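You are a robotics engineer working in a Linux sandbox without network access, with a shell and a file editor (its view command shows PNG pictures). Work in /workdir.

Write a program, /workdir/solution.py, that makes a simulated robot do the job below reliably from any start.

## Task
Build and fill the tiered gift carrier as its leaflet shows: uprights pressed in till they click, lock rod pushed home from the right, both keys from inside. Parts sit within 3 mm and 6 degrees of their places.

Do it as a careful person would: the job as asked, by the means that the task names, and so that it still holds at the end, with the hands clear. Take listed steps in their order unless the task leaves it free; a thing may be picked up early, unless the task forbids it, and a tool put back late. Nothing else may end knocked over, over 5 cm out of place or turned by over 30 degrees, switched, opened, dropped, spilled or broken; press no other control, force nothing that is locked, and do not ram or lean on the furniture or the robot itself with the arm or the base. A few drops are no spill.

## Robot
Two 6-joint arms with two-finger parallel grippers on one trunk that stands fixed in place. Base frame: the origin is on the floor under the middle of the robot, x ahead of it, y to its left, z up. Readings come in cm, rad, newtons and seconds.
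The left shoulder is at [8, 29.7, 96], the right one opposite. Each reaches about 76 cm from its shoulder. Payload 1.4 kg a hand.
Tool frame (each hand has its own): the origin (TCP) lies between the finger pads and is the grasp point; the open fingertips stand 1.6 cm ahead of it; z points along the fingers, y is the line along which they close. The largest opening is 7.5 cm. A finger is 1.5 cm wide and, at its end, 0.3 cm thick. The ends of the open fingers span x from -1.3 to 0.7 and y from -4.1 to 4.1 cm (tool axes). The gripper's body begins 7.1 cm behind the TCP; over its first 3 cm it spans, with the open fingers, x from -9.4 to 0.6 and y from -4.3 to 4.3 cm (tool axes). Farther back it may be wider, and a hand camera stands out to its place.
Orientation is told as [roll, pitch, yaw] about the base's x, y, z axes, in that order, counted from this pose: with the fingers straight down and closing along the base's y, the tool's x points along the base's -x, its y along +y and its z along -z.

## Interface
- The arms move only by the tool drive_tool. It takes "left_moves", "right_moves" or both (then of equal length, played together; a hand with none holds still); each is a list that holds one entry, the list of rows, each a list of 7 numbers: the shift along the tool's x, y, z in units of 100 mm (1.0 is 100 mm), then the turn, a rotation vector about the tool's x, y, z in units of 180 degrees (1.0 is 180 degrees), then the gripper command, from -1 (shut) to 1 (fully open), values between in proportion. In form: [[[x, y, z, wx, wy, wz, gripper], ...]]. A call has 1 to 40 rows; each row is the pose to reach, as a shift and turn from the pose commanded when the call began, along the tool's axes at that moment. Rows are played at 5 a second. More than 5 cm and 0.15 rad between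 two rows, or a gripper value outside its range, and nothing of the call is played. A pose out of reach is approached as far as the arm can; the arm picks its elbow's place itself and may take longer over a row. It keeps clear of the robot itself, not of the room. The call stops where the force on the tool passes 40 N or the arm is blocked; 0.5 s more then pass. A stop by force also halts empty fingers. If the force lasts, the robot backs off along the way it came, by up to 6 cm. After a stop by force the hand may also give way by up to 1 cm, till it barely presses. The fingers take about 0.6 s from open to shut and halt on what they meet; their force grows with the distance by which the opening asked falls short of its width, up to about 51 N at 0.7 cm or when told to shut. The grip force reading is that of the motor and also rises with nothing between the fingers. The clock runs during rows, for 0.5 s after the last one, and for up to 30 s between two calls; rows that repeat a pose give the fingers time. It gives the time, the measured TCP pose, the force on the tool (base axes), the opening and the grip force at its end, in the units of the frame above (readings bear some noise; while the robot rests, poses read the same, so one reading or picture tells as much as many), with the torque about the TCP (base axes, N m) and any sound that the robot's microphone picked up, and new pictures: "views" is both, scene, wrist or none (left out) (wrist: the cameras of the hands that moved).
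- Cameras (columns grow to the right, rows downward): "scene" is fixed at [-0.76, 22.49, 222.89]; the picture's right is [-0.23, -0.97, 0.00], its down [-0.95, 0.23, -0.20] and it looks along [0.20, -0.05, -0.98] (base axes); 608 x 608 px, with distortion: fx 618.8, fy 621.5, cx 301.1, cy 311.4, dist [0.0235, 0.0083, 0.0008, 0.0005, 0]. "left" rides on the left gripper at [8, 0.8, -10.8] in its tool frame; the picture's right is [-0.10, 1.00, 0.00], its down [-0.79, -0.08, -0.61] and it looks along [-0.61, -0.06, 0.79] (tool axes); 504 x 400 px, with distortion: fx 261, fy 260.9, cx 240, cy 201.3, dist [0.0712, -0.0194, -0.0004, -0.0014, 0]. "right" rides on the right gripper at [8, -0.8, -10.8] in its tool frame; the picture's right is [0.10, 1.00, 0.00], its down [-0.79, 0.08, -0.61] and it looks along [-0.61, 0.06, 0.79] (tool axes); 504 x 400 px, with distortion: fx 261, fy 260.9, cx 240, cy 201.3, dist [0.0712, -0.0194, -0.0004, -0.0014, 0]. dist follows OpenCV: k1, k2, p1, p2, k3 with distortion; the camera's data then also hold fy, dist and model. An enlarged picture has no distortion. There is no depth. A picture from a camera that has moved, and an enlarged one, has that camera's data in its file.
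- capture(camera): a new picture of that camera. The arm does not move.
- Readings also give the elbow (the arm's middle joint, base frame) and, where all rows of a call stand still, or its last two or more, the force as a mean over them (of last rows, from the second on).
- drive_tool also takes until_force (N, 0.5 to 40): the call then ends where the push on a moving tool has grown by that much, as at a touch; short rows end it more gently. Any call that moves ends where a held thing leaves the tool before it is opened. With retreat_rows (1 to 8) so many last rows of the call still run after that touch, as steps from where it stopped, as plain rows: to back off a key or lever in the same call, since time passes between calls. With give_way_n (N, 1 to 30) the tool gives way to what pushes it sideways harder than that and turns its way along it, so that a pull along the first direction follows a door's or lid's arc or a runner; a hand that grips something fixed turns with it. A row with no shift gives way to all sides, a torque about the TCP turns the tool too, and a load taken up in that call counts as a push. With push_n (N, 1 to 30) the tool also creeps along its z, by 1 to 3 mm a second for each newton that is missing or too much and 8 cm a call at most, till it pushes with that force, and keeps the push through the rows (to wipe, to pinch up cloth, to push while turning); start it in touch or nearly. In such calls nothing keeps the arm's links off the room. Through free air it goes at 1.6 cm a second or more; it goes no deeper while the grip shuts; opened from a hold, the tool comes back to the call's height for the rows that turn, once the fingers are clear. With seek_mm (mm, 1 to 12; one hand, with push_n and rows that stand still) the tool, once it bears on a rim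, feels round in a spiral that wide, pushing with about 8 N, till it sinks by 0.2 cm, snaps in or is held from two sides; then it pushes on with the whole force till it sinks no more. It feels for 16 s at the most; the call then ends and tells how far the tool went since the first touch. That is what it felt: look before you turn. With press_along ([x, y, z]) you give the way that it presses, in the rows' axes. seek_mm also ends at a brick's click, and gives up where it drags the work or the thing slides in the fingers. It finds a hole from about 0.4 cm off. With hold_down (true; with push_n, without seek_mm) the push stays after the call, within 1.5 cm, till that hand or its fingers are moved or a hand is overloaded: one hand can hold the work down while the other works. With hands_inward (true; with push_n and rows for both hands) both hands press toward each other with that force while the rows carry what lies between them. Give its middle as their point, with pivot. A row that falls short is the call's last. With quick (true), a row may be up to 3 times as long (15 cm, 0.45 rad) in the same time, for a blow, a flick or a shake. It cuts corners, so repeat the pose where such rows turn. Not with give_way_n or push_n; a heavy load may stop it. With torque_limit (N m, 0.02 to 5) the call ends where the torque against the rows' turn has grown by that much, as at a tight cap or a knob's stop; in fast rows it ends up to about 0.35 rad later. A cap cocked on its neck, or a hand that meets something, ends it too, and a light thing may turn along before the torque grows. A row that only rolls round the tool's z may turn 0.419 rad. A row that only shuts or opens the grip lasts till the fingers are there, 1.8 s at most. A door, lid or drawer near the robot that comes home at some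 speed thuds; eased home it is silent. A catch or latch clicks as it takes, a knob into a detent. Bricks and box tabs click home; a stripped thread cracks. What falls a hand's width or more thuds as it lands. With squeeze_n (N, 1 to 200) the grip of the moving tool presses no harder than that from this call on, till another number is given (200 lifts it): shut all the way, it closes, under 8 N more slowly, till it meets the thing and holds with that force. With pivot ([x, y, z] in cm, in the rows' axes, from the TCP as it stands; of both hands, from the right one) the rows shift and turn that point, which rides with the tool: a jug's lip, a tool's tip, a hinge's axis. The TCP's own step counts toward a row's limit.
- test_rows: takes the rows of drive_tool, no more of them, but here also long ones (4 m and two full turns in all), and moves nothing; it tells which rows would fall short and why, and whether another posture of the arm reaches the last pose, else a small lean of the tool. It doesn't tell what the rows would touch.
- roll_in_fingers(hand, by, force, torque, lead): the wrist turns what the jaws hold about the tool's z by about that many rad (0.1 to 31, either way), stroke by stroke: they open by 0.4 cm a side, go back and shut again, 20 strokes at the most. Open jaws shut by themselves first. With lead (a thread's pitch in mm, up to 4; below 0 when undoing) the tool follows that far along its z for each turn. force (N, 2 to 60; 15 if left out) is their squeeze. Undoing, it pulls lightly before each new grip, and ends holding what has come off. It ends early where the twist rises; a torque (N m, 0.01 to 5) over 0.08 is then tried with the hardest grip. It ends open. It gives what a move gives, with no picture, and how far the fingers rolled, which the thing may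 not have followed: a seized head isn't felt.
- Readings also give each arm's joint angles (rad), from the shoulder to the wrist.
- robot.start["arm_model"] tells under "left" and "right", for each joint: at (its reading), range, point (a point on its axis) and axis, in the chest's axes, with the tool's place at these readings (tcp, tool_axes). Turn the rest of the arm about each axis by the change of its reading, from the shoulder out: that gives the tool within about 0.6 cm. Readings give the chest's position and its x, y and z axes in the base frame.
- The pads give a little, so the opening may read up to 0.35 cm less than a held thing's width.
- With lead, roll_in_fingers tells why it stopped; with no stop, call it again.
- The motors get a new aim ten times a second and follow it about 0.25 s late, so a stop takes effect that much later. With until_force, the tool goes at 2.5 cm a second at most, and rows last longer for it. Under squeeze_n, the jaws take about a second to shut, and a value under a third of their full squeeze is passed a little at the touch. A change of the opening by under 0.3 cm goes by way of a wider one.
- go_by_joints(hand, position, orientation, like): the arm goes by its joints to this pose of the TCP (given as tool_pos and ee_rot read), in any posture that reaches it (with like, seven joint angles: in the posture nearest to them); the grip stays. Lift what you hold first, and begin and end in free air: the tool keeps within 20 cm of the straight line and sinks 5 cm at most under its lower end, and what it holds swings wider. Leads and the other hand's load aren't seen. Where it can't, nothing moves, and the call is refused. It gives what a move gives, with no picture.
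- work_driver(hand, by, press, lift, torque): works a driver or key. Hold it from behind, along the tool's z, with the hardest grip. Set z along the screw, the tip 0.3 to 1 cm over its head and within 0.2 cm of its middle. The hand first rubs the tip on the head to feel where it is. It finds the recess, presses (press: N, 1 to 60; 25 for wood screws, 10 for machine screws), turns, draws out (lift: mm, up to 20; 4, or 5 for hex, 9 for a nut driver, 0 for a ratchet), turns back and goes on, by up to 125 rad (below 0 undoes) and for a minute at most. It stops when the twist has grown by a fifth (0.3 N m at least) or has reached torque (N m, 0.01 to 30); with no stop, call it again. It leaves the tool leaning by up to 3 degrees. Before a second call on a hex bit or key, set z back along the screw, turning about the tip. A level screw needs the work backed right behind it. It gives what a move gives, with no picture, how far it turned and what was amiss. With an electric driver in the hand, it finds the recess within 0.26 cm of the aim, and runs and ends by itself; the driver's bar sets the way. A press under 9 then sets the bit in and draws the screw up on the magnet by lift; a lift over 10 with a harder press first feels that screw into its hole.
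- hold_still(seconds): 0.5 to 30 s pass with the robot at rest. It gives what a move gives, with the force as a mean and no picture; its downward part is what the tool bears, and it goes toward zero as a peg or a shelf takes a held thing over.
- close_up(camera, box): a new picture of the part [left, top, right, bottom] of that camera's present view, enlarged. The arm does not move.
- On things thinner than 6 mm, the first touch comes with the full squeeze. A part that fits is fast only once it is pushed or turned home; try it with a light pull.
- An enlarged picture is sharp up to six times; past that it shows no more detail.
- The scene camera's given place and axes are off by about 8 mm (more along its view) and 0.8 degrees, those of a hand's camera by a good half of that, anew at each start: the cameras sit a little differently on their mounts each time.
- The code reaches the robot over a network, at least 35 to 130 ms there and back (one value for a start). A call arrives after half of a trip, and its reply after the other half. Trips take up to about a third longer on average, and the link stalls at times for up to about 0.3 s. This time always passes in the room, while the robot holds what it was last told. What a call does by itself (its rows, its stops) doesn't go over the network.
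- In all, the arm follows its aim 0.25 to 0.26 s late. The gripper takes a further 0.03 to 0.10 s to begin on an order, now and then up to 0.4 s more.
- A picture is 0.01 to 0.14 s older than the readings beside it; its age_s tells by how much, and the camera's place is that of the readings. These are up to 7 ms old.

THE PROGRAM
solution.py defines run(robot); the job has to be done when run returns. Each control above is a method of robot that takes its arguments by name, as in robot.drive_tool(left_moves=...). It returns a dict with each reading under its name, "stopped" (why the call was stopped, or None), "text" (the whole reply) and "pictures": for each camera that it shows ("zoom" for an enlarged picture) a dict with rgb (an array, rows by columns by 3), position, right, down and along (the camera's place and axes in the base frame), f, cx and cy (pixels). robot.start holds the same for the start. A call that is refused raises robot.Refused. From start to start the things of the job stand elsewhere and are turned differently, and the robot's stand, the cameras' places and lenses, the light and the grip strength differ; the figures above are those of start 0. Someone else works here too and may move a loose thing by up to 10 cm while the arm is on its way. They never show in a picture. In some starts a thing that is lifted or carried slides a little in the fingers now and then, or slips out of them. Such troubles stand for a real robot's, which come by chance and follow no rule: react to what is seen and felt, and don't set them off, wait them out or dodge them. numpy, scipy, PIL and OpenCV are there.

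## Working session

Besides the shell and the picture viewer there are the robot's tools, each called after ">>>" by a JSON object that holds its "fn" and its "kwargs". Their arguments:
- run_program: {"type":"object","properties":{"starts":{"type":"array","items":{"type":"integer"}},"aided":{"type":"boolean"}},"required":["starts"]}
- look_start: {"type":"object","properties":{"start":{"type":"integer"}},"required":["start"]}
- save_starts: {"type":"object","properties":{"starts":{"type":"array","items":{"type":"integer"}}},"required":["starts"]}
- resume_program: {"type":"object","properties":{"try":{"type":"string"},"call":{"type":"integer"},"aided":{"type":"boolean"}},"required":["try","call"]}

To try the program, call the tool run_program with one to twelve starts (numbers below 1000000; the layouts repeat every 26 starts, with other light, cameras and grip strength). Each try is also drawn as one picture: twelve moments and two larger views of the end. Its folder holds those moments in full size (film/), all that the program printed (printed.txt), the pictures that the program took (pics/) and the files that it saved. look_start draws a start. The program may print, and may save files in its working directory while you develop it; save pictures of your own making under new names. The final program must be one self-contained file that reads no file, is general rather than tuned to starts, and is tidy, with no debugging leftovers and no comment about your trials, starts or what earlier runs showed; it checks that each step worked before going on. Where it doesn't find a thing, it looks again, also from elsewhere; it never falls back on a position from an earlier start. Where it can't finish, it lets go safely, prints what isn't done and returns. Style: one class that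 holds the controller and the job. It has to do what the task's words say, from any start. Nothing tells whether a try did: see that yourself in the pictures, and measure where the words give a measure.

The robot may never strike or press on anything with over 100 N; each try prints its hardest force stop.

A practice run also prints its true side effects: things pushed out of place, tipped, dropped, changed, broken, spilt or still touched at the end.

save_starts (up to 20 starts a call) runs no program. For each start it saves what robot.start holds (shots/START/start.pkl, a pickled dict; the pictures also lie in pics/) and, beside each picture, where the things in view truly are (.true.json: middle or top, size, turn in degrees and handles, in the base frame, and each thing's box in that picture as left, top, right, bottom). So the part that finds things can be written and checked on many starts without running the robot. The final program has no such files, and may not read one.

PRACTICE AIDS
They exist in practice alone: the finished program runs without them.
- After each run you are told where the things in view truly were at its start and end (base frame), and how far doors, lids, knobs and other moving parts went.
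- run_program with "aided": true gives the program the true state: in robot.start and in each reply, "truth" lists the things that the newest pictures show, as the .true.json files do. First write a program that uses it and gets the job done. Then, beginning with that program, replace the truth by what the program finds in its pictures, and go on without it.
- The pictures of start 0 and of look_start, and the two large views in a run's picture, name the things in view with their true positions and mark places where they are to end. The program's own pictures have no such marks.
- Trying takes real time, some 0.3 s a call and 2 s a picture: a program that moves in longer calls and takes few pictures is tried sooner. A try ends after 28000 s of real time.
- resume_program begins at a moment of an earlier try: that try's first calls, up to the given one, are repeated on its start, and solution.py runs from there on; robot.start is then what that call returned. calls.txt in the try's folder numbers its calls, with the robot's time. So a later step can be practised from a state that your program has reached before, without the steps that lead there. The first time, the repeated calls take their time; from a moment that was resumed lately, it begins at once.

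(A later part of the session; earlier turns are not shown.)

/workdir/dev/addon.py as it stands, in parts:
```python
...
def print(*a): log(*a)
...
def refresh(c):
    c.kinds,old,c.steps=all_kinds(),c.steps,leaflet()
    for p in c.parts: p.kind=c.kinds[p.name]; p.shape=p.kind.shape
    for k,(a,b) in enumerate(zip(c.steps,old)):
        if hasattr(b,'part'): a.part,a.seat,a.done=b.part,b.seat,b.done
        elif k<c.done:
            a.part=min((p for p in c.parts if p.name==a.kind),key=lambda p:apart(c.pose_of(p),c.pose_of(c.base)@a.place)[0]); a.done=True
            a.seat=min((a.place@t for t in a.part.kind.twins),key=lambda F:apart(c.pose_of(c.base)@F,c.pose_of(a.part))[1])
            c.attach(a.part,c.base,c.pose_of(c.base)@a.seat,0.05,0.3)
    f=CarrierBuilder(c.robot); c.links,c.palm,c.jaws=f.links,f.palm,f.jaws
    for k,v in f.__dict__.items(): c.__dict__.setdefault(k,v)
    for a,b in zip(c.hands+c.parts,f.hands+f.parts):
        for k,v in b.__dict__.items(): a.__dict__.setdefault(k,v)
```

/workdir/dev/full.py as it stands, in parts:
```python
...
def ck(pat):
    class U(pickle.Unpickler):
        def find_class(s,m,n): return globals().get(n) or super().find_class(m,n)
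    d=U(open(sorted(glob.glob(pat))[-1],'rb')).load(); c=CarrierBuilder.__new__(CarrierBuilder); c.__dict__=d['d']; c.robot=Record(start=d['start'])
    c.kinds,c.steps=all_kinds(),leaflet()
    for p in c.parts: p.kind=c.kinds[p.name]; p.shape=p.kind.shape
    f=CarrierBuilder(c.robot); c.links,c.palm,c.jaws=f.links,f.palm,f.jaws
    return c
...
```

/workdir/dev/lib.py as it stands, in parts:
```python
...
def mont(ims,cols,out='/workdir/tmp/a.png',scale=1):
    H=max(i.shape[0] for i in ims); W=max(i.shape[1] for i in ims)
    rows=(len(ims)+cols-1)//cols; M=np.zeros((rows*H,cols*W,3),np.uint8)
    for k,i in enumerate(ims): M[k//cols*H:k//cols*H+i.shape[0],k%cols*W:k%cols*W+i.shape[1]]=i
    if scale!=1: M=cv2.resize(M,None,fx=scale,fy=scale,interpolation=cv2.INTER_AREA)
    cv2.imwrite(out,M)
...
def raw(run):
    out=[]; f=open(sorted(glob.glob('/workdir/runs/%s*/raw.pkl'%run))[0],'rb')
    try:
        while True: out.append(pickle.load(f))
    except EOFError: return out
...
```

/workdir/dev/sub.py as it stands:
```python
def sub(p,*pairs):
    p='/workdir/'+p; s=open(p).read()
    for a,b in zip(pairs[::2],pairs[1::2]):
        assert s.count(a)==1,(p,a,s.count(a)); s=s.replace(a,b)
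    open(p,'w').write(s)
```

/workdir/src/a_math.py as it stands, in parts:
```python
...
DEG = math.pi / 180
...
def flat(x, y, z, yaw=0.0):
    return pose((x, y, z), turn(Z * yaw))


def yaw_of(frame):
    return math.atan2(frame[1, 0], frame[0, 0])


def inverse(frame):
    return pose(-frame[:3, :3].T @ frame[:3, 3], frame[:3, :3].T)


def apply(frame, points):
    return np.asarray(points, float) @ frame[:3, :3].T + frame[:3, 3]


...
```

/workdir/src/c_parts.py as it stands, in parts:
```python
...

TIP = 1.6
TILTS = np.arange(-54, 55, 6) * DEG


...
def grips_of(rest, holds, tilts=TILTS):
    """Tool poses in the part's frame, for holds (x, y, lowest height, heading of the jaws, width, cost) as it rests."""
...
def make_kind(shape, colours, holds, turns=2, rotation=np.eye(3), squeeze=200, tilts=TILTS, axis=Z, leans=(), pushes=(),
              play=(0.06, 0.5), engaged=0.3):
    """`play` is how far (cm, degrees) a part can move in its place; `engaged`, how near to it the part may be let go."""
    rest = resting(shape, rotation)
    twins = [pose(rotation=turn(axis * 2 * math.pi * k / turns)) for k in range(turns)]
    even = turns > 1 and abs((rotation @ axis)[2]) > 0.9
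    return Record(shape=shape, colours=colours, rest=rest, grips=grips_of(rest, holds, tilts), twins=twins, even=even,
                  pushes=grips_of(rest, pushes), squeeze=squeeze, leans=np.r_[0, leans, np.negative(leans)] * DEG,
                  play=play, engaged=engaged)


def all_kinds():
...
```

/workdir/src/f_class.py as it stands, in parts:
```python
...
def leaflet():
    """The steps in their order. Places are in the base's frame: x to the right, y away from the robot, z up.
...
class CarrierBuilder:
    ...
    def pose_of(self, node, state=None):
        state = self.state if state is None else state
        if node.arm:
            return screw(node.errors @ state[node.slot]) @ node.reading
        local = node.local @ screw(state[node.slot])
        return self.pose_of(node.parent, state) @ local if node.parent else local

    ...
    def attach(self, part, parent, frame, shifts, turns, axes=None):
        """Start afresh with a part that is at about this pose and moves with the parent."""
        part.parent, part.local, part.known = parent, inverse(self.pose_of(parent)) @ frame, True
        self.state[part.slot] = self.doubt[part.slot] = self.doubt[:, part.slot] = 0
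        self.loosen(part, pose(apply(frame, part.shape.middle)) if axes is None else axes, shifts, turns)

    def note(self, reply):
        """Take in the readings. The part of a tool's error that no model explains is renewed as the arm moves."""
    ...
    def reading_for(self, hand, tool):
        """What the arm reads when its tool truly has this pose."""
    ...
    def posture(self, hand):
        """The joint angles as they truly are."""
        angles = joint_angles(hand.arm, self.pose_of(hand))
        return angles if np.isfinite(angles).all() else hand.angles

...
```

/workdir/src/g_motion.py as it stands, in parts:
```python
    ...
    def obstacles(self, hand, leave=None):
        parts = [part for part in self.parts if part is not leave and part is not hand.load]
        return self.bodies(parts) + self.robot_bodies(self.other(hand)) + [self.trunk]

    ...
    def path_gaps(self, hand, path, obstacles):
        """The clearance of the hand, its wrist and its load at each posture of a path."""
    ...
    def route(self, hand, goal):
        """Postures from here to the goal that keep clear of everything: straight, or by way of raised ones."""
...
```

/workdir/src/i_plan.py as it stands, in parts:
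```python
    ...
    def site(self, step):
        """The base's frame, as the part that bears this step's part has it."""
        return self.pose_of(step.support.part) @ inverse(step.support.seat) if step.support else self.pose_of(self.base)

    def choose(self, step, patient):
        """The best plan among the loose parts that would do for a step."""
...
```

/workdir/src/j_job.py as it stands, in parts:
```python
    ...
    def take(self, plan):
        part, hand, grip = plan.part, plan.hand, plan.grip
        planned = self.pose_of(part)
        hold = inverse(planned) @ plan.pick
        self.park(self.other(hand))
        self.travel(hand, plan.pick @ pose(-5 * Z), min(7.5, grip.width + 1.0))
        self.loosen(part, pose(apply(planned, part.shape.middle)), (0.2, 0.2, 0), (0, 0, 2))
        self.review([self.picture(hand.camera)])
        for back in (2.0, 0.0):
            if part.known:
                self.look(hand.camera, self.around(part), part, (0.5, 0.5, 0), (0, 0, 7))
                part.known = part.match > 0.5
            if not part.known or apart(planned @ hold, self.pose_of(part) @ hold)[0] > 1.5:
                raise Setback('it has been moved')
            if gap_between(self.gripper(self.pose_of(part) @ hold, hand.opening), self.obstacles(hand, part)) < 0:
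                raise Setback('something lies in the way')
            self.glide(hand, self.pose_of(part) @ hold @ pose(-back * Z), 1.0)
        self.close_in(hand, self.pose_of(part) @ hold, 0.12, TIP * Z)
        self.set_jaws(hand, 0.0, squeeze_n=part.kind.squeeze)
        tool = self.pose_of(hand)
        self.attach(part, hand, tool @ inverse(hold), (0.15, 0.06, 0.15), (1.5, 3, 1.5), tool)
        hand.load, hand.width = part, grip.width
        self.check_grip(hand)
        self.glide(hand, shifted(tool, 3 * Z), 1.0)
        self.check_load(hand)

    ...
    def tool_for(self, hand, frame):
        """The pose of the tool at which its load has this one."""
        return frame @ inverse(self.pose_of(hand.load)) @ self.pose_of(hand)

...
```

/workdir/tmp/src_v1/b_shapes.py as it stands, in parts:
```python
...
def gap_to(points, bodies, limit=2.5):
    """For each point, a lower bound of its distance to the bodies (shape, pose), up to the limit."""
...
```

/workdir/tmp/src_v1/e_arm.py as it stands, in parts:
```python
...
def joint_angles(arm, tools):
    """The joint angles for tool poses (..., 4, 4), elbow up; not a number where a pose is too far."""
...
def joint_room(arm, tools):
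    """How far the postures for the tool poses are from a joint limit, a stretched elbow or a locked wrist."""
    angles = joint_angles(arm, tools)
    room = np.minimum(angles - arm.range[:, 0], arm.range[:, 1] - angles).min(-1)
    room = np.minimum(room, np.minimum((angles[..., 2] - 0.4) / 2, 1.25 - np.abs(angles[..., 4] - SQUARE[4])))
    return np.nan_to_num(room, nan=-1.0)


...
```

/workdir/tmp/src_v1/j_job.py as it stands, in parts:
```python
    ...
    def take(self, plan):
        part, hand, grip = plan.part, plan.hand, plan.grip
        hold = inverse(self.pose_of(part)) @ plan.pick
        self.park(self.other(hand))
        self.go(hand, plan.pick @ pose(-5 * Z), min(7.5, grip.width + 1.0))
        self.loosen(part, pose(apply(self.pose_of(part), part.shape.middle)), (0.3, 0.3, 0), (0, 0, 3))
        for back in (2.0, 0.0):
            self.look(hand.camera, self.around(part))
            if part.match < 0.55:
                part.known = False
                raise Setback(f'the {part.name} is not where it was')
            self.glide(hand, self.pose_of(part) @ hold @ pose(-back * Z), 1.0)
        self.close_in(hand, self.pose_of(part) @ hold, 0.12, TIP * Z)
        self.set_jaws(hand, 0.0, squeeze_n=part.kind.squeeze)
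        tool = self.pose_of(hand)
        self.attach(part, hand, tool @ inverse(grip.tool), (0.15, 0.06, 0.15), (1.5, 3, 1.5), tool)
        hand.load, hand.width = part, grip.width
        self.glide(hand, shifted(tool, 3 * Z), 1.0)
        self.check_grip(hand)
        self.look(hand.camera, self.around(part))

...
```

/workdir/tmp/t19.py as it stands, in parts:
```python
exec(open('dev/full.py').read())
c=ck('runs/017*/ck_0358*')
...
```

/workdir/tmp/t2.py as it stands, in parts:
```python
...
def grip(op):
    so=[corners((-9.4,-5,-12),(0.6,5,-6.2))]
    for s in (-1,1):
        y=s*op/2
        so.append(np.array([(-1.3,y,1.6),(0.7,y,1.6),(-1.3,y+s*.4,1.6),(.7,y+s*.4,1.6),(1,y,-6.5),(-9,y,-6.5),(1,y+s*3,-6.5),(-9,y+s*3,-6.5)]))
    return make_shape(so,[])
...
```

>>> {"fn": "run_program", "kwargs": {"starts": [3], "aided": true}}

```text
start 3: the program ran to its end; ended at 575 s after 366 calls; force stops 0; side effects: none; picture: runs/023_start3/film.png
truly, at the start (base frame, cm): carrier base middle [46.3, 6.8, 75.2], turned -94.0 degrees; round-welled tray middle [42.4, 30.2, 76.2], turned -92.0 degrees; slotted tray middle [46.7, -14.9, 76.2], turned -85.0 degrees; little tea tin middle [38.1, 49.8, 75.3], turned 68.0 degrees; little tea tin middle [48.9, 45.4, 75.3], turned -30.0 degrees; little tea tin middle [36.5, 56.5, 75.3], turned -175.0 degrees; little tea tin middle [59.1, 49.8, 75.3], turned 64.0 degrees; wrapped tea finger middle [39.2, -39.9, 75.1], turned -117.0 degrees; wrapped tea finger middle [42.9, -30.0, 75.1], turned 16.0 degrees; wrapped tea finger middle [52.5, -29.6, 75.1], turned -120.0 degrees; carrier lid middle [57.8, 28.9, 75.7], turned -97.0 degrees; lock rod middle [62.5, -16.5, 74.5], turned -93.0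 degrees; carrier handle bar middle [58.5, 7.9, 74.6], turned -92.0 degrees; brass handle key middle [36.7, -19.6, 74.8], turned 174.0 degrees; brass handle key middle [30.0, -17.0, 74.8], turned 64.0 degrees; carrier upright middle [31.0, 17.3, 74.6], turned -88.0 degrees
truly, at the end (base frame, cm): carrier base middle [46.4, 6.8, 75.2], turned -94.0 degrees; round-welled tray middle [39.9, 32.8, 76.2], turned 13.0 degrees; slotted tray middle [46.7, -14.9, 76.2], turned -85.0 degrees; little tea tin middle [38.1, 49.8, 75.3], turned 68.0 degrees; little tea tin middle [48.9, 45.4, 75.3], turned -30.0 degrees; little tea tin middle [36.5, 56.5, 75.3], turned -175.0 degrees; little tea tin middle [59.1, 49.8, 75.3], turned 64.0 degrees; wrapped tea finger middle [39.2, -39.9, 75.1], turned -117.0 degrees; wrapped tea finger middle [42.9, -30.0, 75.1], turned 16.0 degrees; wrapped tea finger middle [52.5, -29.6, 75.1], turned -120.0 degrees; carrier lid middle [57.8, 28.9, 75.7], turned -97.0 degrees; lock rod middle [62.5, -16.5, 74.5], turned -93.0 degrees; carrier handle bar middle [58.5, 7.9, 74.6], turned -92.0 degrees; brass handle key middle [36.7, -19.6, 74.8], turned 174.0 degrees; brass handle key middle [30.0, -17.0, 74.8], turned 64.0 degrees; carrier upright middle [46.9, 15.5, 84.0], turned -94.0 degrees
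Stopped the round-welled tray could not be fitted
done 2
```

```bash
cd /workdir; ls runs | tail -2; V=1 ./sm 02[23]
```

```text
021_start1
023_start3
== 023_start3 calls 366 real 520 done 2
>scan >scan >scan >scan 
24 left upright: l0.83/w3.6 a3 ~snap = [.07 -.04 -.11].5 
54 right upright: r4.04s/w3.6 >set_down a4 r0.62/w3.6 a3 ~snap = [.05 .05 .13].4 
112 round-welled tray: l0.63/w0.45 !128 the way is not free! >recover >put_away >set_down a3 l1.14/w0.45 !161 the way is not free! >recover >put_away >set_down a4 l2.18/w0.45 !195 the way is not free! >recover >put_away >set_down a3 l3.19/w0.45 !226 the way is not free! >recover >put_away >set_down a3 l4.16/w0.45 !257 the way is not free! >recover >put_away >set_down a4 l4.65/w0.45 !291 it has shifted in the jaws! >r
```

```bash
cd /workdir; ./lg 023 112 132 | cut -c1-230; ./lg 023 286 292 | cut -c1-200; ls runs/023*/ck*
```

```text
0 >survey
112 >do round-welled tray
112 >attempt round-welled tray
112 >choose round-welled tray 
112 plan ('left', 'cost .63', '', 'w', .45, 'z', '[-.02 -.41 -.91]')
112 >take round
112 >park right
112 >travel right [4.00 -55.00 100.00]
115 mv r 47 cmd [-42.72 -48.53 15.69] got [-42.46 -48.66 15.66] lead [-.13 .03 .28] F [ 0.7 -0.1 -0.3] op 4.32/4.30 
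115 >travel left [37.28 32.99 82.83] 
116 mv l 1 cmd [.00 .00 .00] got [.00 .01 .01] lead [.05 -.20 .02] F [-0.3 -0.5 -0.5] op 1.43/1.45 
118 mv l 36 cmd [32.62 -22.29 -16.99] got [32.72 -22.37 -16.76] lead [-.05 -.11 -.21] F [-0.4 0.3 -0.3] op 1.43/1.45 
119 see left f266 0.5s base:.79/133(2.1) upright:.94/9(2.3) upright:.83/85(1.4) round:.95/484(2.0) slotted:.80/9(3.2) lid:.84/173(1.2) rod:.95/20(3.6) bar:.94/127(2.2) key:.81/14(3.0)
120 see left f294 0.2s base:.78/147(0.2) upright:.84/10(0.2) upright:.85/93(0.1) round:.96/500(0.1) slotted:.86/11(0.2) lid:.79/181(0.1) rod:.96/22(0.2) bar:.81/141(0.1) key:.85/16(0.3)
121 mv l 4 cmd [-.10 -1.16 -2.92] got [.00 -1.19 -2.81] lead [-.15 -.08 -.32] F [-0.4 -0.7 0.3] op 1.43/1.45 
122 see left f266 0.6s base:.80/112(0.6) upright:.90/6(0.6) upright:.90/79(0.5) round:.91/459(0.3) lid:.87/92(0.5) rod:.97/19(0.8) bar:.79/135(0.6) key:.83/15(0.7)
123 mv l 3 cmd [-.13 -.79 -1.92] got [-.30 -.67 -2.02] lead [.02 -.20 -.22] F [-1.2 0.1 0.9] op 1.43/1.45 
124 mv l 1 cmd [.17 -.12 .10] got [-.17 -.28 -.11] lead [.36 -.04 -.01] F [-1.8 -0.7 0.3] op 1.43/1.45 
125 mv l 1 cmd [.34 .16 .21] got [.40 .12 .12] lead [.30 -.01 .08] F [-0.3 0.2 0.4] op 1.43/1.45 
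126 mv l 1 cmd [.00 .00 .00] got [.09 .01 .06] lead [.21 -.02 .02] F [0.4 0.5 1.3] op .46/.00 squeeze_n 
127 mv l 3 cmd [.01 .00 2.98] got [-.58 -.15 2.41] lead [.80 .14 .59] F [-0.7 -0.5 -3.3] op .46/.00 
128 see left f266 0.5s base:.84/41(0.5) upright:.82/21(0.6) upright:.88/73(0.5) round:.90/409(0.7) slotted:.97/7(0.7) lid:.51/13(0.4) rod:.97/18(0.8) bar:.93/106(0.6) key:.93/6(0.7)
128 >insert round round-welled tray
128 >travel left [52.65 5.94 99.09]
128 SETBACK the way is not free
128 SETBACK the way is not free
128 SETBACK the way is not free
round-welled tray: the way is not free
128 >recover
129 mv l 1 cmd [-.80 -.14 -.59] got [-.22 -.02 -.11] lead [.22 .02 .11] F [ 0.8 0.7 -1.2] op .46/.00 
130 mv r 1 cmd [.07 -.05 -.23] got [-.04 -.06 -.05] lead [.04 .06 .05] F [0.4 1. 0.7] op 4.32/4.30 
130 >overview
130 >park left
130 >travel left [4.00 55.00 100.00]
132 mv l 38 cmd [-32.26 24.34 19.29] got [-31.86 24.50 19.08] lead [-.16 -.15 .33] F [ 0.3 0. -1.2] op .46/.00 
132 >park right
round-welled tray: the way is not free
round-welled tray: the way is not free
round-welled tray: the way is not free
round-welled tray: the way is not free
round-welled tray: it has shifted in the jaws
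round-welled tray: the way is not free
round-welled tray: it is not held as it should be
0 >survey
round-welled tray: the way is not free
round-welled tray: the way is not free
round-welled tray: the way is not free
round-welled tray: the way is not free
round-welled tray: the way is not free
286 mv l 1 cmd [-.13 -.02 -.07] got [.10 .06 .07] lead [-.14 -.12 -.37] F [ 0.2 0.4 -0.7] op 1.45/1.45 
287 mv l 1 cmd [-.23 -.08 -.14] got [-.32 .08 -.19] lead [-.04 -.28 -.32] F [ 1.7 0.6 -1.4] op 1.45/1.45 
288 mv l 1 cmd [.09 -.16 .05] got [.01 -.06 -.06] lead [.04 -.38 -.21] F [-1.2 -1.5 1.3] op 1.45/1.45 
289 mv l 1 cmd [.00 .00 .00] got [.08 -.19 .01] lead [-.04 -.19 -.22] F [0.6 0.2 0.4] op .46/.00 squeeze_n 
290 mv l 4 cmd [.02 -.00 3.01] got [-.64 -.27 1.80] lead [.62 .08 .99] F [-0.6 -0.7 -2.5] op .46/.00 
291 see left f266 0.3s upright:.71/32(1.1) round:.26/139(0.0) tin:.62/89(1.6) tin:.74/107(1.4) tin:.99/12(1.2) lid:.78/21(1.5)
291 see left f266 0.3s upright:.71/32(1.1) round:.26/139(0.0) tin:.62/89(1.6) tin:.75/107(1.4) tin:.99/12(1.2) lid:.78/21(1.5)
291 SETBACK it has shifted in the jaws
291 SETBACK it has shifted in the jaws
round-welled tray: it has shifted in the jaws
291 >recover
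292 mv l 1 cmd [-.62 -.08 -.99] got [-.25 .06 -.24] lead [.25 -.06 .24] F [ 1. 0.2 -2.3] op .46/.00 
292 >withdraw left
round-welled tray: the way is not free
round-welled tray: it is not held as it should be
runs/023_start3/ck_0024_survey.pkl
runs/023_start3/ck_0054_s1.pkl
runs/023_start3/ck_0112_s2.pkl
```

```bash
cd /workdir && cat > tmp/t20.py <<'E'
exec(open('dev/full.py').read())
c=ck('runs/023*/ck_0112*'); step=c.steps[2]
plan=c.choose(step,True); H=plan.hand; part=plan.part
R=raw('023'); c.note([x['r'] for x in R if x['n']==127 and x['name']=='drive_tool'][-1])
tool=c.pose_of(H); c.attach(part,H,tool@inverse(plan.grip.tool),.1,1); H.load=part; H.asked=0
goal=c.tool_for(H,c.site(step)@plan.path[0]); rd=c.reading_for(H,goal)
print(goal[:3,3],joint_room(H.arm,np.array([goal,rd])),joint_angles(H.arm,goal),joint_angles(H.arm,rd),c.posture(H)); print(H.arm.range.T)
ob=c.obstacles(H); g=joint_angles(H.arm,goal)
print(c.path_gaps(H,np.linspace(c.posture(H),g,15),ob))
print(c.route(H,g) is not None)
mont([cv2.imread('runs/023_start3/v%04d.jpg'%n) for n in (128,291)],2)
E
python3 - <<'E'
exec(open('/workdir/dev/sub.py').read())
sub('dev/full.py',"""    c.kinds,c.steps=all_kinds(),leaflet()
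""","""    c.kinds,old,c.steps=all_kinds(),c.steps,leaflet()
    for a,b in zip(c.steps,old):
        if hasattr(b,'part'): a.part,a.seat,a.done=b.part,b.seat,b.done
""")
E
python3 tmp/t20.py
```

```text
[41.184  7.615 99.061] [0.237 0.251] [ 0.507  0.48   1.177  1.299  1.194 -1.095] [ 0.51   0.462  1.203  1.285  1.175 -1.106] [-0.117  0.396  2.07   0.768  1.16  -1.746]
[[-2.583 -1.536  0.035 -1.536  0.035 -2.059]
 [ 3.019  2.059  3.054  1.536  3.107  2.059]]
[ 2.165  2.421  2.5    2.02   0.551 -0.589 -0.138 -0.544 -0.593 -0.32  -0.538 -0.291 -0.261  0.289  1.672]
True
```

View /workdir/tmp/a.png

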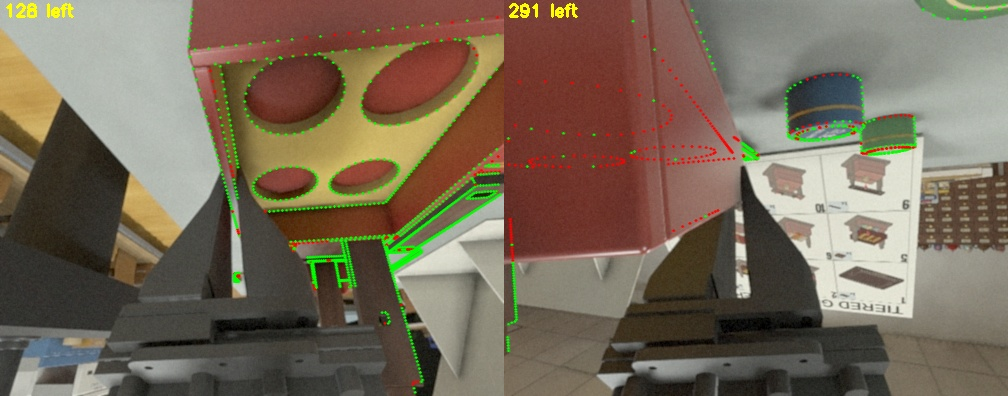

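```bash
cd /workdir && python3 - <<'E'
exec(open('dev/sub.py').read())
sub('src/j_job.py',"self.attach(part, hand, tool @ inverse(hold),","self.attach(part, hand, tool @ inverse(grip.tool),")
sub('src/c_parts.py',"""    return Record(shape=shape, colours=colours, rest=rest, grips=grips_of(rest, holds, tilts), twins=twins, even=even,
""","""    grips = [grip for grip in grips_of(rest, holds, tilts) if gap_to(apply(grip.tool, [EYE]), [(shape, np.eye(4))], 9)[0] > 3.5]
    return Record(shape=shape, colours=colours, rest=rest, grips=grips, twins=twins, even=even,
""","TIP = 1.6\n","TIP = 1.6\nEYE = (8, 0, -10.8)\n")
E
./mk.sh; python3 -c "
exec(open('dev/lib.py').read())
print({k:len(v.grips) for k,v in all_kinds().items()})"
```

```text
1718 solution.py
{'base': 0, 'round': 252, 'slotted': 252, 'lid': 76, 'bar': 210, 'upright': 145, 'rod': 70, 'finger': 76, 'tin': 76, 'key': 76}
```

>>> {"fn": "resume_program", "kwargs": {"try": "023_start3", "call": 112, "aided": true}}

```text
start 3: the program ran to its end; ended at 1309 s after 867 calls; force stops 0; side effects: none; picture: runs/024_start3/film.png
truly, at the start (base frame, cm): carrier base middle [46.3, 6.8, 75.2], turned -94.0 degrees; round-welled tray middle [42.4, 30.2, 76.2], turned -92.0 degrees; slotted tray middle [46.7, -14.9, 76.2], turned -85.0 degrees; little tea tin middle [38.1, 49.8, 75.3], turned 68.0 degrees; little tea tin middle [48.9, 45.4, 75.3], turned -30.0 degrees; little tea tin middle [36.5, 56.5, 75.3], turned -175.0 degrees; little tea tin middle [59.1, 49.8, 75.3], turned 64.0 degrees; wrapped tea finger middle [39.2, -39.9, 75.1], turned -117.0 degrees; wrapped tea finger middle [42.9, -30.0, 75.1], turned 16.0 degrees; wrapped tea finger middle [52.5, -29.6, 75.1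], turned -120.0 degrees; carrier lid middle [57.8, 28.9, 75.7], turned -97.0 degrees; lock rod middle [62.5, -16.5, 74.5], turned -93.0 degrees; carrier handle bar middle [58.5, 7.9, 74.6], turned -92.0 degrees; brass handle key middle [36.7, -19.6, 74.8], turned 174.0 degrees; brass handle key middle [30.0, -17.0, 74.8], turned 64.0 degrees; carrier upright middle [31.0, 17.3, 74.6], turned -88.0 degrees
truly, at the end (base frame, cm): carrier base middle [46.5, 6.8, 75.2], turned -94.0 degrees; round-welled tray middle [46.6, 6.7, 78.1], turned -94.0 degrees; slotted tray middle [46.6, 6.7, 82.0], turned -94.0 degrees; little tea tin middle [49.4, 10.2, 78.1], turned 95.0 degrees; little tea tin middle [44.2, 10.4, 78.1], turned -54.0 degrees; little tea tin middle [48.9, 3.0, 78.1], turned 128.0 degrees; carrier lid middle [46.6, 6.7, 85.3], turned -94.0 degrees; lock rod middle [46.4, 6.2, 85.8], turned -94.0 degrees; carrier handle bar middle [46.5, 6.8, 91.2], turned -94.0 degrees; brass handle key middle [47.2, 15.3, 92.6], turned 84.0 degrees; brass handle key middle [45.9, -1.7, 92.6], turned -95.0 degrees; carrier upright middle [47.1, 15.5, 84.0], turned -95.0 degrees; carrier upright middle [45.9, -1.9, 84.0], turned 86.0 degrees
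done 16
```

```bash
cd /workdir; V=1 ./sm 024
```

```text
== 024_start3 calls 979 real 1311 done 14
112 round-welled tray: l0.63/w0.45 a9 a3 = [.02 .03 -.02].4 
154 back left tin: l0.85/w4.18 !170 the way is not free! >recover >put_away >set_down a4 l0.82/w4.18 !200 the way is not free! >recover >put_away >set_down a4 l0.95/w4.18 a6 = [.06 -.04 .01].8 
255 back right tin: l0.91/w4.18 a2 = [.03 .02 .06].8 
283 front left tin: l0.90/w4.18 a18 = [-.06 -.04 .05].4 
326 front right tin: l0.98/w4.18 a2 = [.09 .02 .04].3 
356 slotted tray: r0.44/w0.45 a10 a2 = [.01 -.02 -.07].3 
401 left tea finger: r1.49/w2.97 a3 = [-.03 .03 .01]1.4 
431 right tea finger: r1.85/w2.97 a2 = [.07 -.09 -.03]1.2 
459 middle tea finger: r0.66/w2.97 a0FAIL !495 the hand is held back! !496 the hand is held back! >recover >put_away >set_down a5FAIL r0.59/w2.97 a15FAIL a14 = [.07 .01 .02].4 
578 lid: l0.32/w2.78 a6 a2 = [-.00 -.08 .02].2 
620 lock rod: r3.72/w1.45 a11 a6 a3 >push_home = [.02 -.11 .10].1 
693 handle bar: r2.30/w3.6 a7 = [-.03 -.02 -.02].5 
728 left key: l1.51/w1.4 a17FAIL a17FAIL a21FAIL a18FAIL !848 it does not go in! >recover >put_away >set_down a3 l2.22/w1.4 a5 >push_home = [-.02 -.08 -.01]1.8 
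921 right key: l2.92/w1.16 a6 >push_home = [-.08 -.02 -.14]3.2
```

```bash
cd /workdir && W=170 ./lg 024 166 171 | grep -v "^[a-z]" ; W=190 ./lg 024 470 497 | grep -v "^[a-z]"
```

```text
166 mv l 1 cmd [.09 -.16 .14] got [.08 -.21 .00] lead [.17 -.06 .27] F [ 0.5 -0.9 -1. ] op 5.15/5.18 
167 mv l 1 cmd [.01 .05 .14] got [-.02 -.11 .06] lead [.19 .10 .36] F [-1.4 -0.7 -0.3] op 5.15/5.18 
168 mv l 1 cmd [.00 .00 .00] got [-.01 .00 .07] lead [.20 .10 .29] F [-1.3 -0.8 0.1] op 4.07/.00 squeeze_n 
169 mv l 4 cmd [.02 .00 3.01] got [.08 .05 2.82] lead [.14 .05 .48] F [ 0.3 0.4 -0.7] op 4.07/.00 
170 see left f416 0.1s tin:.81/113(1.0) tin:.71/8(1.0) tin:.93/119(0.8)
170 >insert tin back left tin
170 >travel left [49.51 10.16 84.66]
170 SETBACK the way is not free
170 SETBACK the way is not free
170 SETBACK the way is not free
170 >recover
171 mv l 1 cmd [-.14 -.05 -.48] got [-.02 .02 .01] lead [.02 -.02 -.01] F [-0.3 0.8 -0.6] op 4.07/.00 
470 mv r 1 cmd [-.02 .05 .13] got [-.05 .07 -.05] lead [-.02 -.08 .09] F [-0.6 0.5 -0.5] op 3.96/3.97 
471 mv r 1 cmd [.03 -.02 .18] got [-.18 .03 .07] lead [.18 -.13 .20] F [-2. -0.1 0.7] op 3.96/3.97 
472 mv r 1 cmd [.00 .00 .00] got [.01 -.12 .07] lead [.17 -.01 .13] F [ 0.1 -0.4 0.1] op 2.92/.00 squeeze_n 
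473 mv r 4 cmd [.02 -.02 3.02] got [-.14 -.06 2.79] lead [.33 .03 .36] F [ 0.5 -0.2 -0.5] op 2.92/.00 
474 see right f407 0.1s finger:.94/136(1.7)
474 >insert finger middle tea finger
474 >travel right [45.95 6.79 88.41]
476 mv r 27 cmd [2.80 36.60 9.05] got [3.08 36.44 9.40] lead [.05 .19 .01] F [-1.4 -1.7 -0.3] op 2.92/.00 
477 see right f403 0.3s upright:.93/79(1.9) upright:.91/78(1.2) slotted:.93/355(1.5) finger:.72/127(1.2) finger:.99/125(1.4) finger:.88/135(0.3)
477 >line_up right middle tea finger [.00 .00 11.70] 
478 see scene f3038 0.6s base:.95/199(0.8) upright:.63/14(0.9) upright:.83/86(0.7) round:.87/73(0.7) slotted:.87/149(0.7) finger:.98/27(0.7) rod:.99/42(0.0) bar:.97/228(0.0)
479 see right f266 0.1s upright:.96/141(0.2) upright:.96/139(0.0) slotted:.94/374(0.1) finger:.80/99(0.5) finger:.95/86(0.0) finger:.78/107(0.1) lid:.97/167(0.4) rod:.99/31(0.5)
479 see right f266 0.5s upright:.96/141(0.2) upright:.96/139(0.0) slotted:.94/373(0.1) finger:.80/99(0.5) finger:.95/86(0.0) finger:.80/106(0.7) lid:.97/167(0.4) rod:.99/31(0.5)
479 off [-.26 -.04 .05][-.07 .23 -.47] held [1.18 -.01 2.57][-102.79 -102.99 38.78]
479 >line_up right middle tea finger [.00 .00 7.80] 
480 mv r 2 cmd [-.05 .32 -3.96] got [.08 .35 -3.84] lead [-.08 .16 -.11] F [ 0.9 2.2 -0.1] op 2.92/.00 
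481 see scene f3125 0.2s base:.95/180(0.0) upright:.73/30(0.0) upright:.80/83(0.0) round:.89/64(0.0) slotted:.88/164(0.0) finger:.98/13(0.0) bar:.99/317(0.0)
482 see right f266 0.6s base:1.00/7(0.8) upright:.95/140(0.6) upright:.97/112(0.9) round:.80/59(0.7) slotted:.92/335(0.7) finger:.98/56(0.7) finger:.82/56(0.8) finger:.68/74(0.0) lid:.93/93(
482 see right f266 0.6s base:1.00/7(0.8) upright:.95/140(0.6) upright:.97/113(0.9) round:.80/59(0.7) slotted:.92/335(0.7) finger:.98/56(0.7) finger:.82/56(0.8) finger:.85/81(1.6) lid:.93/93(
483 mv r 1 cmd [.21 .01 -.08] got [.19 .31 -.03] lead [-.06 -.14 -.15] F [-1.8 -1.2 -0.1] op 2.92/.00 
484 mv r 1 cmd [.04 -.32 -.06] got [.08 -.10 .09] lead [-.10 -.36 -.31] F [-0.4 0.5 -0.7] op 2.92/.00 
485 mv r 1 cmd [-.03 -.22 -.15] got [-.02 -.07 .01] lead [-.11 -.51 -.47] F [0.7 1.1 0.4] op 2.92/.00 
486 mv r 1 cmd [-.01 -.15 -.17] got [-.02 -.01 -.05] lead [-.10 -.66 -.59] F [0.8 1.1 2. ] op 2.92/.00 
487 see scene f3103 0.2s base:.95/220(0.0) upright:.63/11(0.0) upright:.79/81(0.0) round:.87/79(0.0) slotted:.89/147(0.0) finger:.98/32(0.0) bar:.98/237(0.0)
488 see right f266 0.5s base:1.00/8(2.6) upright:.96/130(2.5) upright:.93/114(2.7) round:.76/60(2.6) slotted:.90/377(2.6) finger:.87/73(2.6) finger:.82/61(2.6) finger:.66/88(0.2) lid:.94/155
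488 see right f266 0.6s base:1.00/8(2.6) upright:.95/129(2.5) upright:.94/114(2.6) round:.76/59(2.6) slotted:.90/369(2.6) finger:.87/73(2.6) finger:.82/62(2.6) finger:.86/88(4.4) lid:.94/155
489 mv r 1 cmd [.36 -.28 -.59] got [.36 -.21 -.01] lead [-.10 -.72 -1.17] F [-2.2 0.5 2.7] op 2.92/.00 
490 mv r 1 cmd [-.01 -.07 -.57] got [-.03 -.02 -.05] lead [-.08 -.77 -1.68] F [-1.8 0.5 3. ] op 2.92/.00 
491 mv r 1 cmd [.02 -.05 -.52] got [.00 .04 -.11] lead [-.06 -.87 -2.09] F [-3.5 -0.1 5.3] op 2.92/.00 
492 mv r 1 cmd [.02 -.09 -.41] got [-.02 -.02 -.06] lead [-.02 -.94 -2.44] F [-4.6 -1.3 4.8] op 2.92/.00 
493 see scene f3114 0.2s base:.95/234(0.0) upright:.82/88(0.0) round:.96/87(0.0) slotted:.91/153(0.0) finger:.96/44(0.0) bar:.98/228(0.0)
494 see right f266 0.2s base:1.00/7(0.8) upright:.96/124(0.8) upright:.91/127(0.8) round:.94/58(0.8) slotted:.84/362(0.8) finger:.79/77(0.9) finger:.95/67(0.9) finger:.73/91(0.1) lid:.68/137
494 see right f266 0.7s base:1.00/7(0.8) upright:.96/124(0.8) upright:.91/127(0.8) round:.94/58(0.8) slotted:.84/362(0.8) finger:.79/77(0.9) finger:.95/67(0.9) finger:.84/93(0.4) lid:.69/137
494 off [.08 .05 .46][-1.27 .52 -.19] held [1.08 -.19 2.05][-106.19 -108.60 31.21]
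494 >advance right [46.53 6.92 82.98] 
494 <advance False
495 mv r 1 cmd [.00 .00 .00] got [.01 .01 .02] lead [-.03 -.95 -2.46] F [-3.1 -1.9 5.6] op 2.92/.00 
495 >line_up right middle tea finger [.00 .00 7.80] 
495 SETBACK the hand is held back
495 >back_out right middle tea finger 
496 mv r 5 cmd [.06 -.16 3.41] got [-.19 -1.13 .91] lead [.22 .02 .04] F [-1.9 -0.8 -0.7] op 2.92/.00 
496 SETBACK the hand is held back
496 SETBACK the hand is held back
496 >recover
497 mv l 1 cmd [.03 .07 -.13] got [.03 .01 -.01] lead [-.03 -.01 .01] F [-0.6 0.2 0.7] op 4.85/4.88 
```

```bash
cd /workdir && python3 -c "
exec(open('dev/lib.py').read())
mont([cv2.imread('runs/024_start3/v%04d.jpg'%n) for n in (474,479,482,488,494,477)],3,scale=0.85)"; W=200 ./lg 024 742 775 | grep -v "^[a-z]" | grep -v "see scene" | cut -c1-170
```

```text
742 mv l 1 cmd [.00 .00 .00] got [.12 -.14 .00] lead [-.26 .08 -.32] F [-0.1 -0.7 0.5] op 1.33/.00 squeeze_n 
743 mv l 4 cmd [.02 .02 3.01] got [-.27 .33 2.09] lead [.03 -.24 .60] F [ 0.3 0.6 -2.1] op 1.33/.00 
744 see left f416 0.2s key:.91/90(0.7) key:.96/51(2.4)
744 >insert key left key
744 >travel left [47.20 12.31 95.49]
746 mv l 24 cmd [17.75 30.00 16.54] got [17.88 29.73 17.39] lead [-.09 .04 -.26] F [1.4 0.3 0.4] op 1.33/.00 
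747 see left f414 0.2s upright:.71/26(2.1) upright:.68/42(1.8) lid:.97/279(1.8) bar:.83/143(1.9) key:.90/88(0.9) key:.91/22(1.2)
747 >line_up left left key [-5.50 .00 19.32] 
749 see left f288 0.2s upright:.82/17(0.0) upright:.77/44(0.1) slotted:.20/1(0.0) lid:.96/273(0.1) bar:.83/141(0.0) key:.95/60(0.4) key:.93/15(0.1)
749 off [-.56 .01 .39][-.29 1.26 -.02] held [.94 -.03 2.01][-174.34 .21 43.34]
749 >line_up left left key [-5.70 .00 17.78] 
750 mv l 2 cmd [.07 .71 -1.94] got [-.05 .56 -2.08] lead [.02 .19 -.11] F [ 0.7 -0.6 -0.1] op 1.33/.00 
751 mv l 1 cmd [.11 .13 .14] got [.03 .14 -.02] lead [.10 .17 .05] F [ 0.1 -0.3 -1.2] op 1.33/.00 
752 mv l 1 cmd [.08 -.01 .16] got [.08 .03 -.03] lead [.10 .13 .24] F [-2.7 0.3 -1.9] op 1.33/.00 
753 mv l 1 cmd [-.00 -.04 .19] got [-.04 -.09 .05] lead [.14 .18 .38] F [ 0.8 -1.2 -2.2] op 1.33/.00 
755 see left f292 0.6s upright:.67/16(0.5) upright:.84/82(0.4) slotted:.62/36(0.5) lid:.93/307(0.5) rod:.59/10(0.5) bar:.80/121(0.4) key:.97/38(0.3) key:.67/5(0.6)
755 off [-.02 .01 -.14][-.01 .05 -.17] held [.93 -.03 2.03][-174.43 .21 43.10]
755 >advance left [47.34 14.07 93.97] 
756 mv l 1 cmd [.04 .36 .13] got [.00 .16 .02] lead [.18 .37 .49] F [-2.8 -0.6 -3.9] op 1.33/.00 nose[1.38 -.02 -.07][-.10 -.34 -.11]
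757 mv l 1 cmd [.06 .49 .10] got [-.01 .03 .05] lead [.25 .83 .54] F [-1.5 -2.1 -4.4] op 1.33/.00 nose[1.35 -.03 -.03][-.16 -.51 -.31]
758 mv l 1 cmd [.05 .30 .06] got [.03 .02 .03] lead [.27 1.11 .57] F [-0.2 -2.5 -2.1] op 1.33/.00 nose[1.33 .00 -.01][-.02 -.63 -.34]
759 mv l 1 cmd [-.10 -.00 -.02] got [.01 .02 .00] lead [.16 1.09 .55] F [ 1.7 -2.4 -2.2] op 1.33/.00 nose[1.31 .00 -.00][-.11 -.57 -.22]
760 mv l 1 cmd [-.00 .00 .04] got [-.01 .01 -.04] lead [.17 1.08 .63] F [-1. -1.6 -4.6] op 1.33/.00 nose[1.28 -.02 -.03][.16 -.12 .32]
761 mv l 1 cmd [.02 .02 .07] got [-.01 -.01 .01] lead [.20 1.11 .70] F [-0.3 -2.1 -4.1] op 1.33/.00 nose[1.29 -.02 -.01][.26 .05 .21]
762 mv l 1 cmd [.03 -.00 .06] got [.00 .03 .09] lead [.23 1.08 .67] F [-1.2 -2.8 -3.8] op 1.33/.00 nose[1.25 -.02 .09][-.34 .11 -.29]
763 mv l 1 cmd [-.09 .04 -.09] got [.03 .00 .03] lead [.11 1.12 .54] F [ 1.3 -2. -1.3] op 1.33/.00 nose[1.25 .01 .11][.01 .04 .08]
764 mv l 1 cmd [-.04 .01 .10] got [-.01 .00 .01] lead [.08 1.13 .63] F [ 0. -2.5 -2.9] op 1.33/.00 nose[1.25 -.00 .12][.01 .04 .08]
765 mv l 1 cmd [.20 -.02 -.09] got [.00 .00 -.03] lead [.28 1.11 .56] F [-0.7 -2.2 -2.9] op 1.33/.00 nose[1.25 -.01 .09][-.09 .04 .03]
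766 mv l 1 cmd [-.10 .00 -.26] got [.01 .00 -.02] lead [.17 1.12 .33] F [ 0.1 -2.4 -1.3] op 1.33/.00 nose[1.25 .01 .07][.01 .04 .08]
767 mv l 1 cmd [-.21 .03 .17] got [-.06 .02 .05] lead [.03 1.12 .45] F [ 2.8 -3.4 -1. ] op 1.33/.00 nose[1.23 -.05 .12][.06 .04 -.01]
768 mv l 1 cmd [.34 -.00 .07] got [.02 -.01 -.07] lead [.34 1.13 .59] F [-4. -1.3 -4.5] op 1.33/.00 nose[1.24 -.04 .06][-.09 .15 .14]
769 mv l 1 cmd [.08 -.02 -.36] got [.03 .00 .00] lead [.40 1.11 .23] F [-0.3 -2. -0.9] op 1.33/.00 nose[1.24 .01 .05][.11 .03 -.15]
770 mv l 1 cmd [-.39 .03 .07] got [-.04 .03 .07] lead [.05 1.11 .24] F [ 3.2 -2.5 -1.5] op 1.33/.00 nose[1.22 -.04 .11][.25 -.26 -.01]
771 mv l 1 cmd [.26 .00 .31] got [.01 .01 -.01] lead [.30 1.10 .56] F [ 0.7 -3.5 -2.8] op 1.33/.00 nose[1.20 -.05 .11][-.44 -.08 .01]
772 mv l 1 cmd [-.05 -.68 .03] got [.01 -.15 .01] lead [.24 .57 .58] F [-1.7 -0.6 -2.5] op 1.33/.00 nose[1.34 -.04 .14][-.62 .32 .31]
772 <advance False
773 mv l 1 cmd [-.11 -.56 -.40] got [.07 -.22 .02] lead [.06 .24 .16] F [ 2.1 -0.1 0.4] op 1.33/.00 
773 >line_up left left key [-5.70 .00 17.78] 
775 see left f292 0.7s upright:.54/19(0.4) upright:.86/79(0.4) slotted:.58/36(0.4) lid:.93/308(0.3) rod:.59/10(0.4) bar:.84/122(0.3) key:.80/40(0.6) key:.78/6(0.5)
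775 see left f292 0.6s upright:.54/19(0.4) upright:.86/79(0.4) slotted:.58/36(0.4) lid:.93/308(0.3) rod:.59/10(0.4) bar:.84/122(0.3) key:.90/38(2.5) key:.78/6(0.5)
```

View /workdir/tmp/a.png

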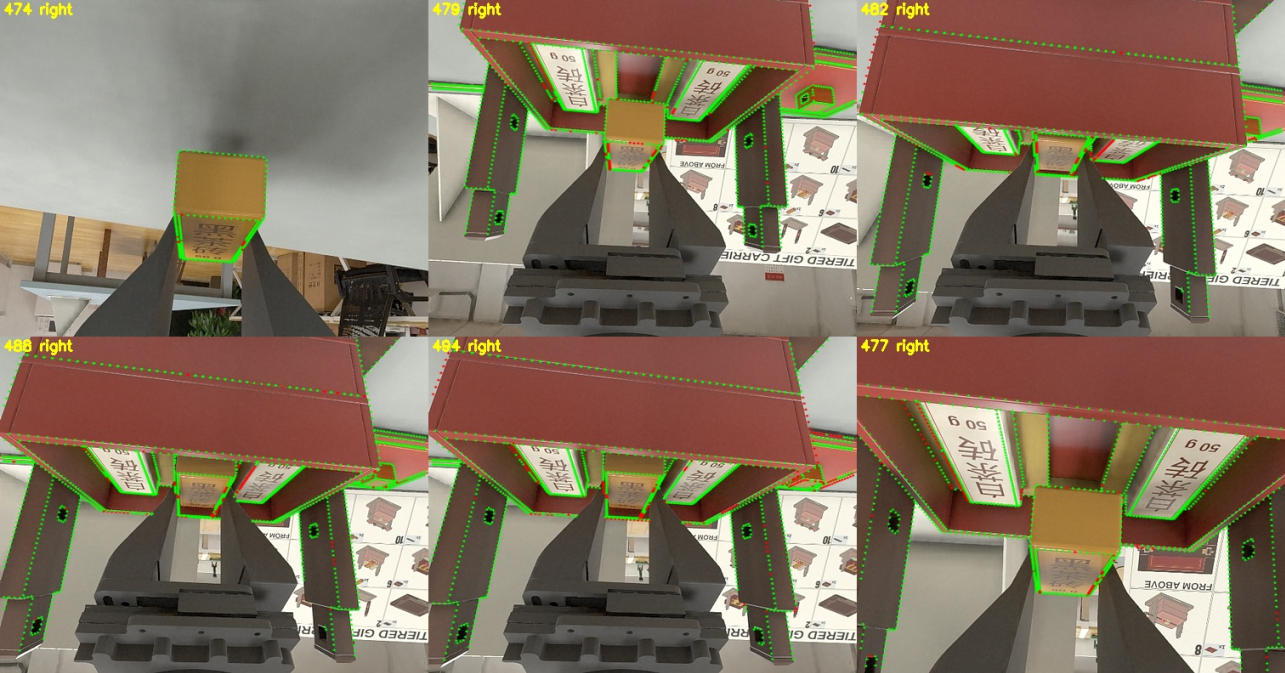

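```bash
cd /workdir && cat > dev/tr.py <<'E'
# tr.py run name n0 n1 : true poses in the base's frame
exec(open('/workdir/dev/lib.py').read()); import sys
R=raw(sys.argv[1]); B=None
for e in R:
    T=e.get('r',{}).get('truth') if e['name']!='aim' else None
    if not T: continue
    for t in T:
        if t['name']=='carrier base': B=flat(*t['centre'][:2],74,t['yaw']*DEG)
    if B is not None and int(sys.argv[3])<=e['n']<=int(sys.argv[4]):
        out=[]
        for t in T:
            if sys.argv[2] in t['name']:
                p=apply(inverse(B),t['centre'])
                if np.hypot(*p[:2])<float(os.environ.get('R',13)): out.append('%s y%.0f z%s'%(np.round(p,2),(t['yaw']-yaw_of(B)/DEG+90)%180-90,np.round(np.array(t['foot_top_z'])-74,2)))
        print(e['n'],e['kw'].get('camera'),' | '.join(out))
E
R=2 python3 dev/tr.py 024 finger 476 495; R=12 python3 dev/tr.py 024 key 746 777;  python3 -c "
exec(open('dev/lib.py').read())
print([t for t in [e for e in raw('024') if e['n']==482 and e['name']=='close_up'][0]['r']['truth'] if 'finger' in t['name']][0])"
```

```text
476 None [ 0.31 -0.08 12.9 ] y0 z[11.7 14. ]
477 right [ 0.31 -0.08 12.9 ] y0 z[11.7 14. ]
478 scene [ 0.31 -0.08 12.9 ] y0 z[11.7 14. ]
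479 right [ 0.31 -0.08 12.9 ] y0 z[11.7 14. ]
480 None [0.1  0.01 8.9 ] y0 z[ 7.8 10.1]
481 scene [0.1  0.01 8.9 ] y0 z[ 7.8 10.1]
482 right [0.1  0.01 8.9 ] y0 z[ 7.8 10.1]
483 None [-0.49 -0.13  9.  ] y1 z[ 7.5 10.5]
484 None [-0.39 -0.13  9.  ] y1 z[ 7.5 10.5]
485 None [-0.29 -0.12  9.  ] y1 z[ 7.5 10.6]
486 None [-0.29 -0.12  9.  ] y1 z[ 7.5 10.5]
487 scene [-0.29 -0.12  9.  ] y1 z[ 7.5 10.5]
488 right [-0.29 -0.12  9.  ] y1 z[ 7.5 10.5]
489 None [-0.11  0.19  9.  ] y1 z[ 7.5 10.6]
490 None [-0.11  0.19  9.  ] y1 z[ 7.5 10.6]
491 None [-0.12  0.29  9.  ] y1 z[ 7.5 10.5]
492 None [-0.12  0.29  9.  ] y1 z[ 7.5 10.5]
493 scene [-0.12  0.29  9.  ] y1 z[ 7.5 10.5]
494 right [-0.12  0.29  9.  ] y1 z[ 7.5 10.5]
495 None [-0.22  0.29  9.  ] y1 z[ 7.5 10.4]
746 None [-5.72  0.1  20.8 ] y0 z[19.9 21.6]
747 left [-5.72  0.1  20.8 ] y0 z[19.9 21.6]
748 scene [-5.72  0.1  20.8 ] y0 z[19.9 21.6]
749 left [-5.72  0.1  20.8 ] y0 z[19.9 21.6]
750 None [-6.31 -0.04 18.7 ] y0 z[17.9 19.5]
751 None [-6.42  0.05 18.7 ] y0 z[17.9 19.6]
752 None [-6.52  0.05 18.7 ] y0 z[17.8 19.5]
753 None [-6.52  0.05 18.7 ] y0 z[17.9 19.6]
754 scene [-6.52  0.05 18.7 ] y0 z[17.9 19.6]
755 left [-6.52  0.05 18.7 ] y0 z[17.9 19.6]
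756 None [-6.42  0.05 18.7 ] y0 z[17.9 19.6]
757 None [-6.42  0.05 18.8 ] y-1 z[17.9 19.6]
758 None [-6.42  0.05 18.8 ] y-1 z[17.9 19.6]
759 None [-6.52  0.05 18.8 ] y-1 z[17.9 19.6]
760 None [-6.52  0.05 18.8 ] y0 z[17.9 19.6]
761 None [-6.52  0.05 18.8 ] y0 z[17.9 19.6]
762 None [-6.52  0.05 18.8 ] y-1 z[18.  19.6]
763 None [-6.52  0.05 18.8 ] y-1 z[18.  19.6]
764 None [-6.52  0.05 18.8 ] y-1 z[18.  19.6]
765 None [-6.52  0.05 18.8 ] y-1 z[18.  19.6]
766 None [-6.52  0.05 18.8 ] y-1 z[18.  19.6]
767 None [-6.51 -0.05 18.8 ] y-1 z[18.  19.6]
768 None [-6.52  0.05 18.8 ] y0 z[18.  19.6]
769 None [-6.52  0.05 18.8 ] y-1 z[18.  19.6]
770 None [-6.51 -0.05 18.8 ] y-1 z[18.  19.6]
771 None [-6.52  0.05 18.8 ] y-1 z[18.  19.6]
772 None [-6.42  0.05 18.8 ] y0 z[18.  19.7]
773 None [-6.43  0.15 18.8 ] y0 z[18.  19.7]
774 scene [-6.43  0.15 18.8 ] y0 z[18.  19.7]
775 left [-6.43  0.15 18.8 ] y0 z[18.  19.7]
776 None [-6.43  0.15 18.7 ] y-1 z[17.8 19.6]
777 None [-6.43  0.15 18.7 ] y-1 z[17.8 19.7]
{'name': 'wrapped tea finger', 'centre': [46.2, 2.2, 81.8], 'size': [3.0, 8.4, 2.2], 'yaw': -94.0, 'tilt': 0, 'foot_top_z': [80.7, 82.9]}
```

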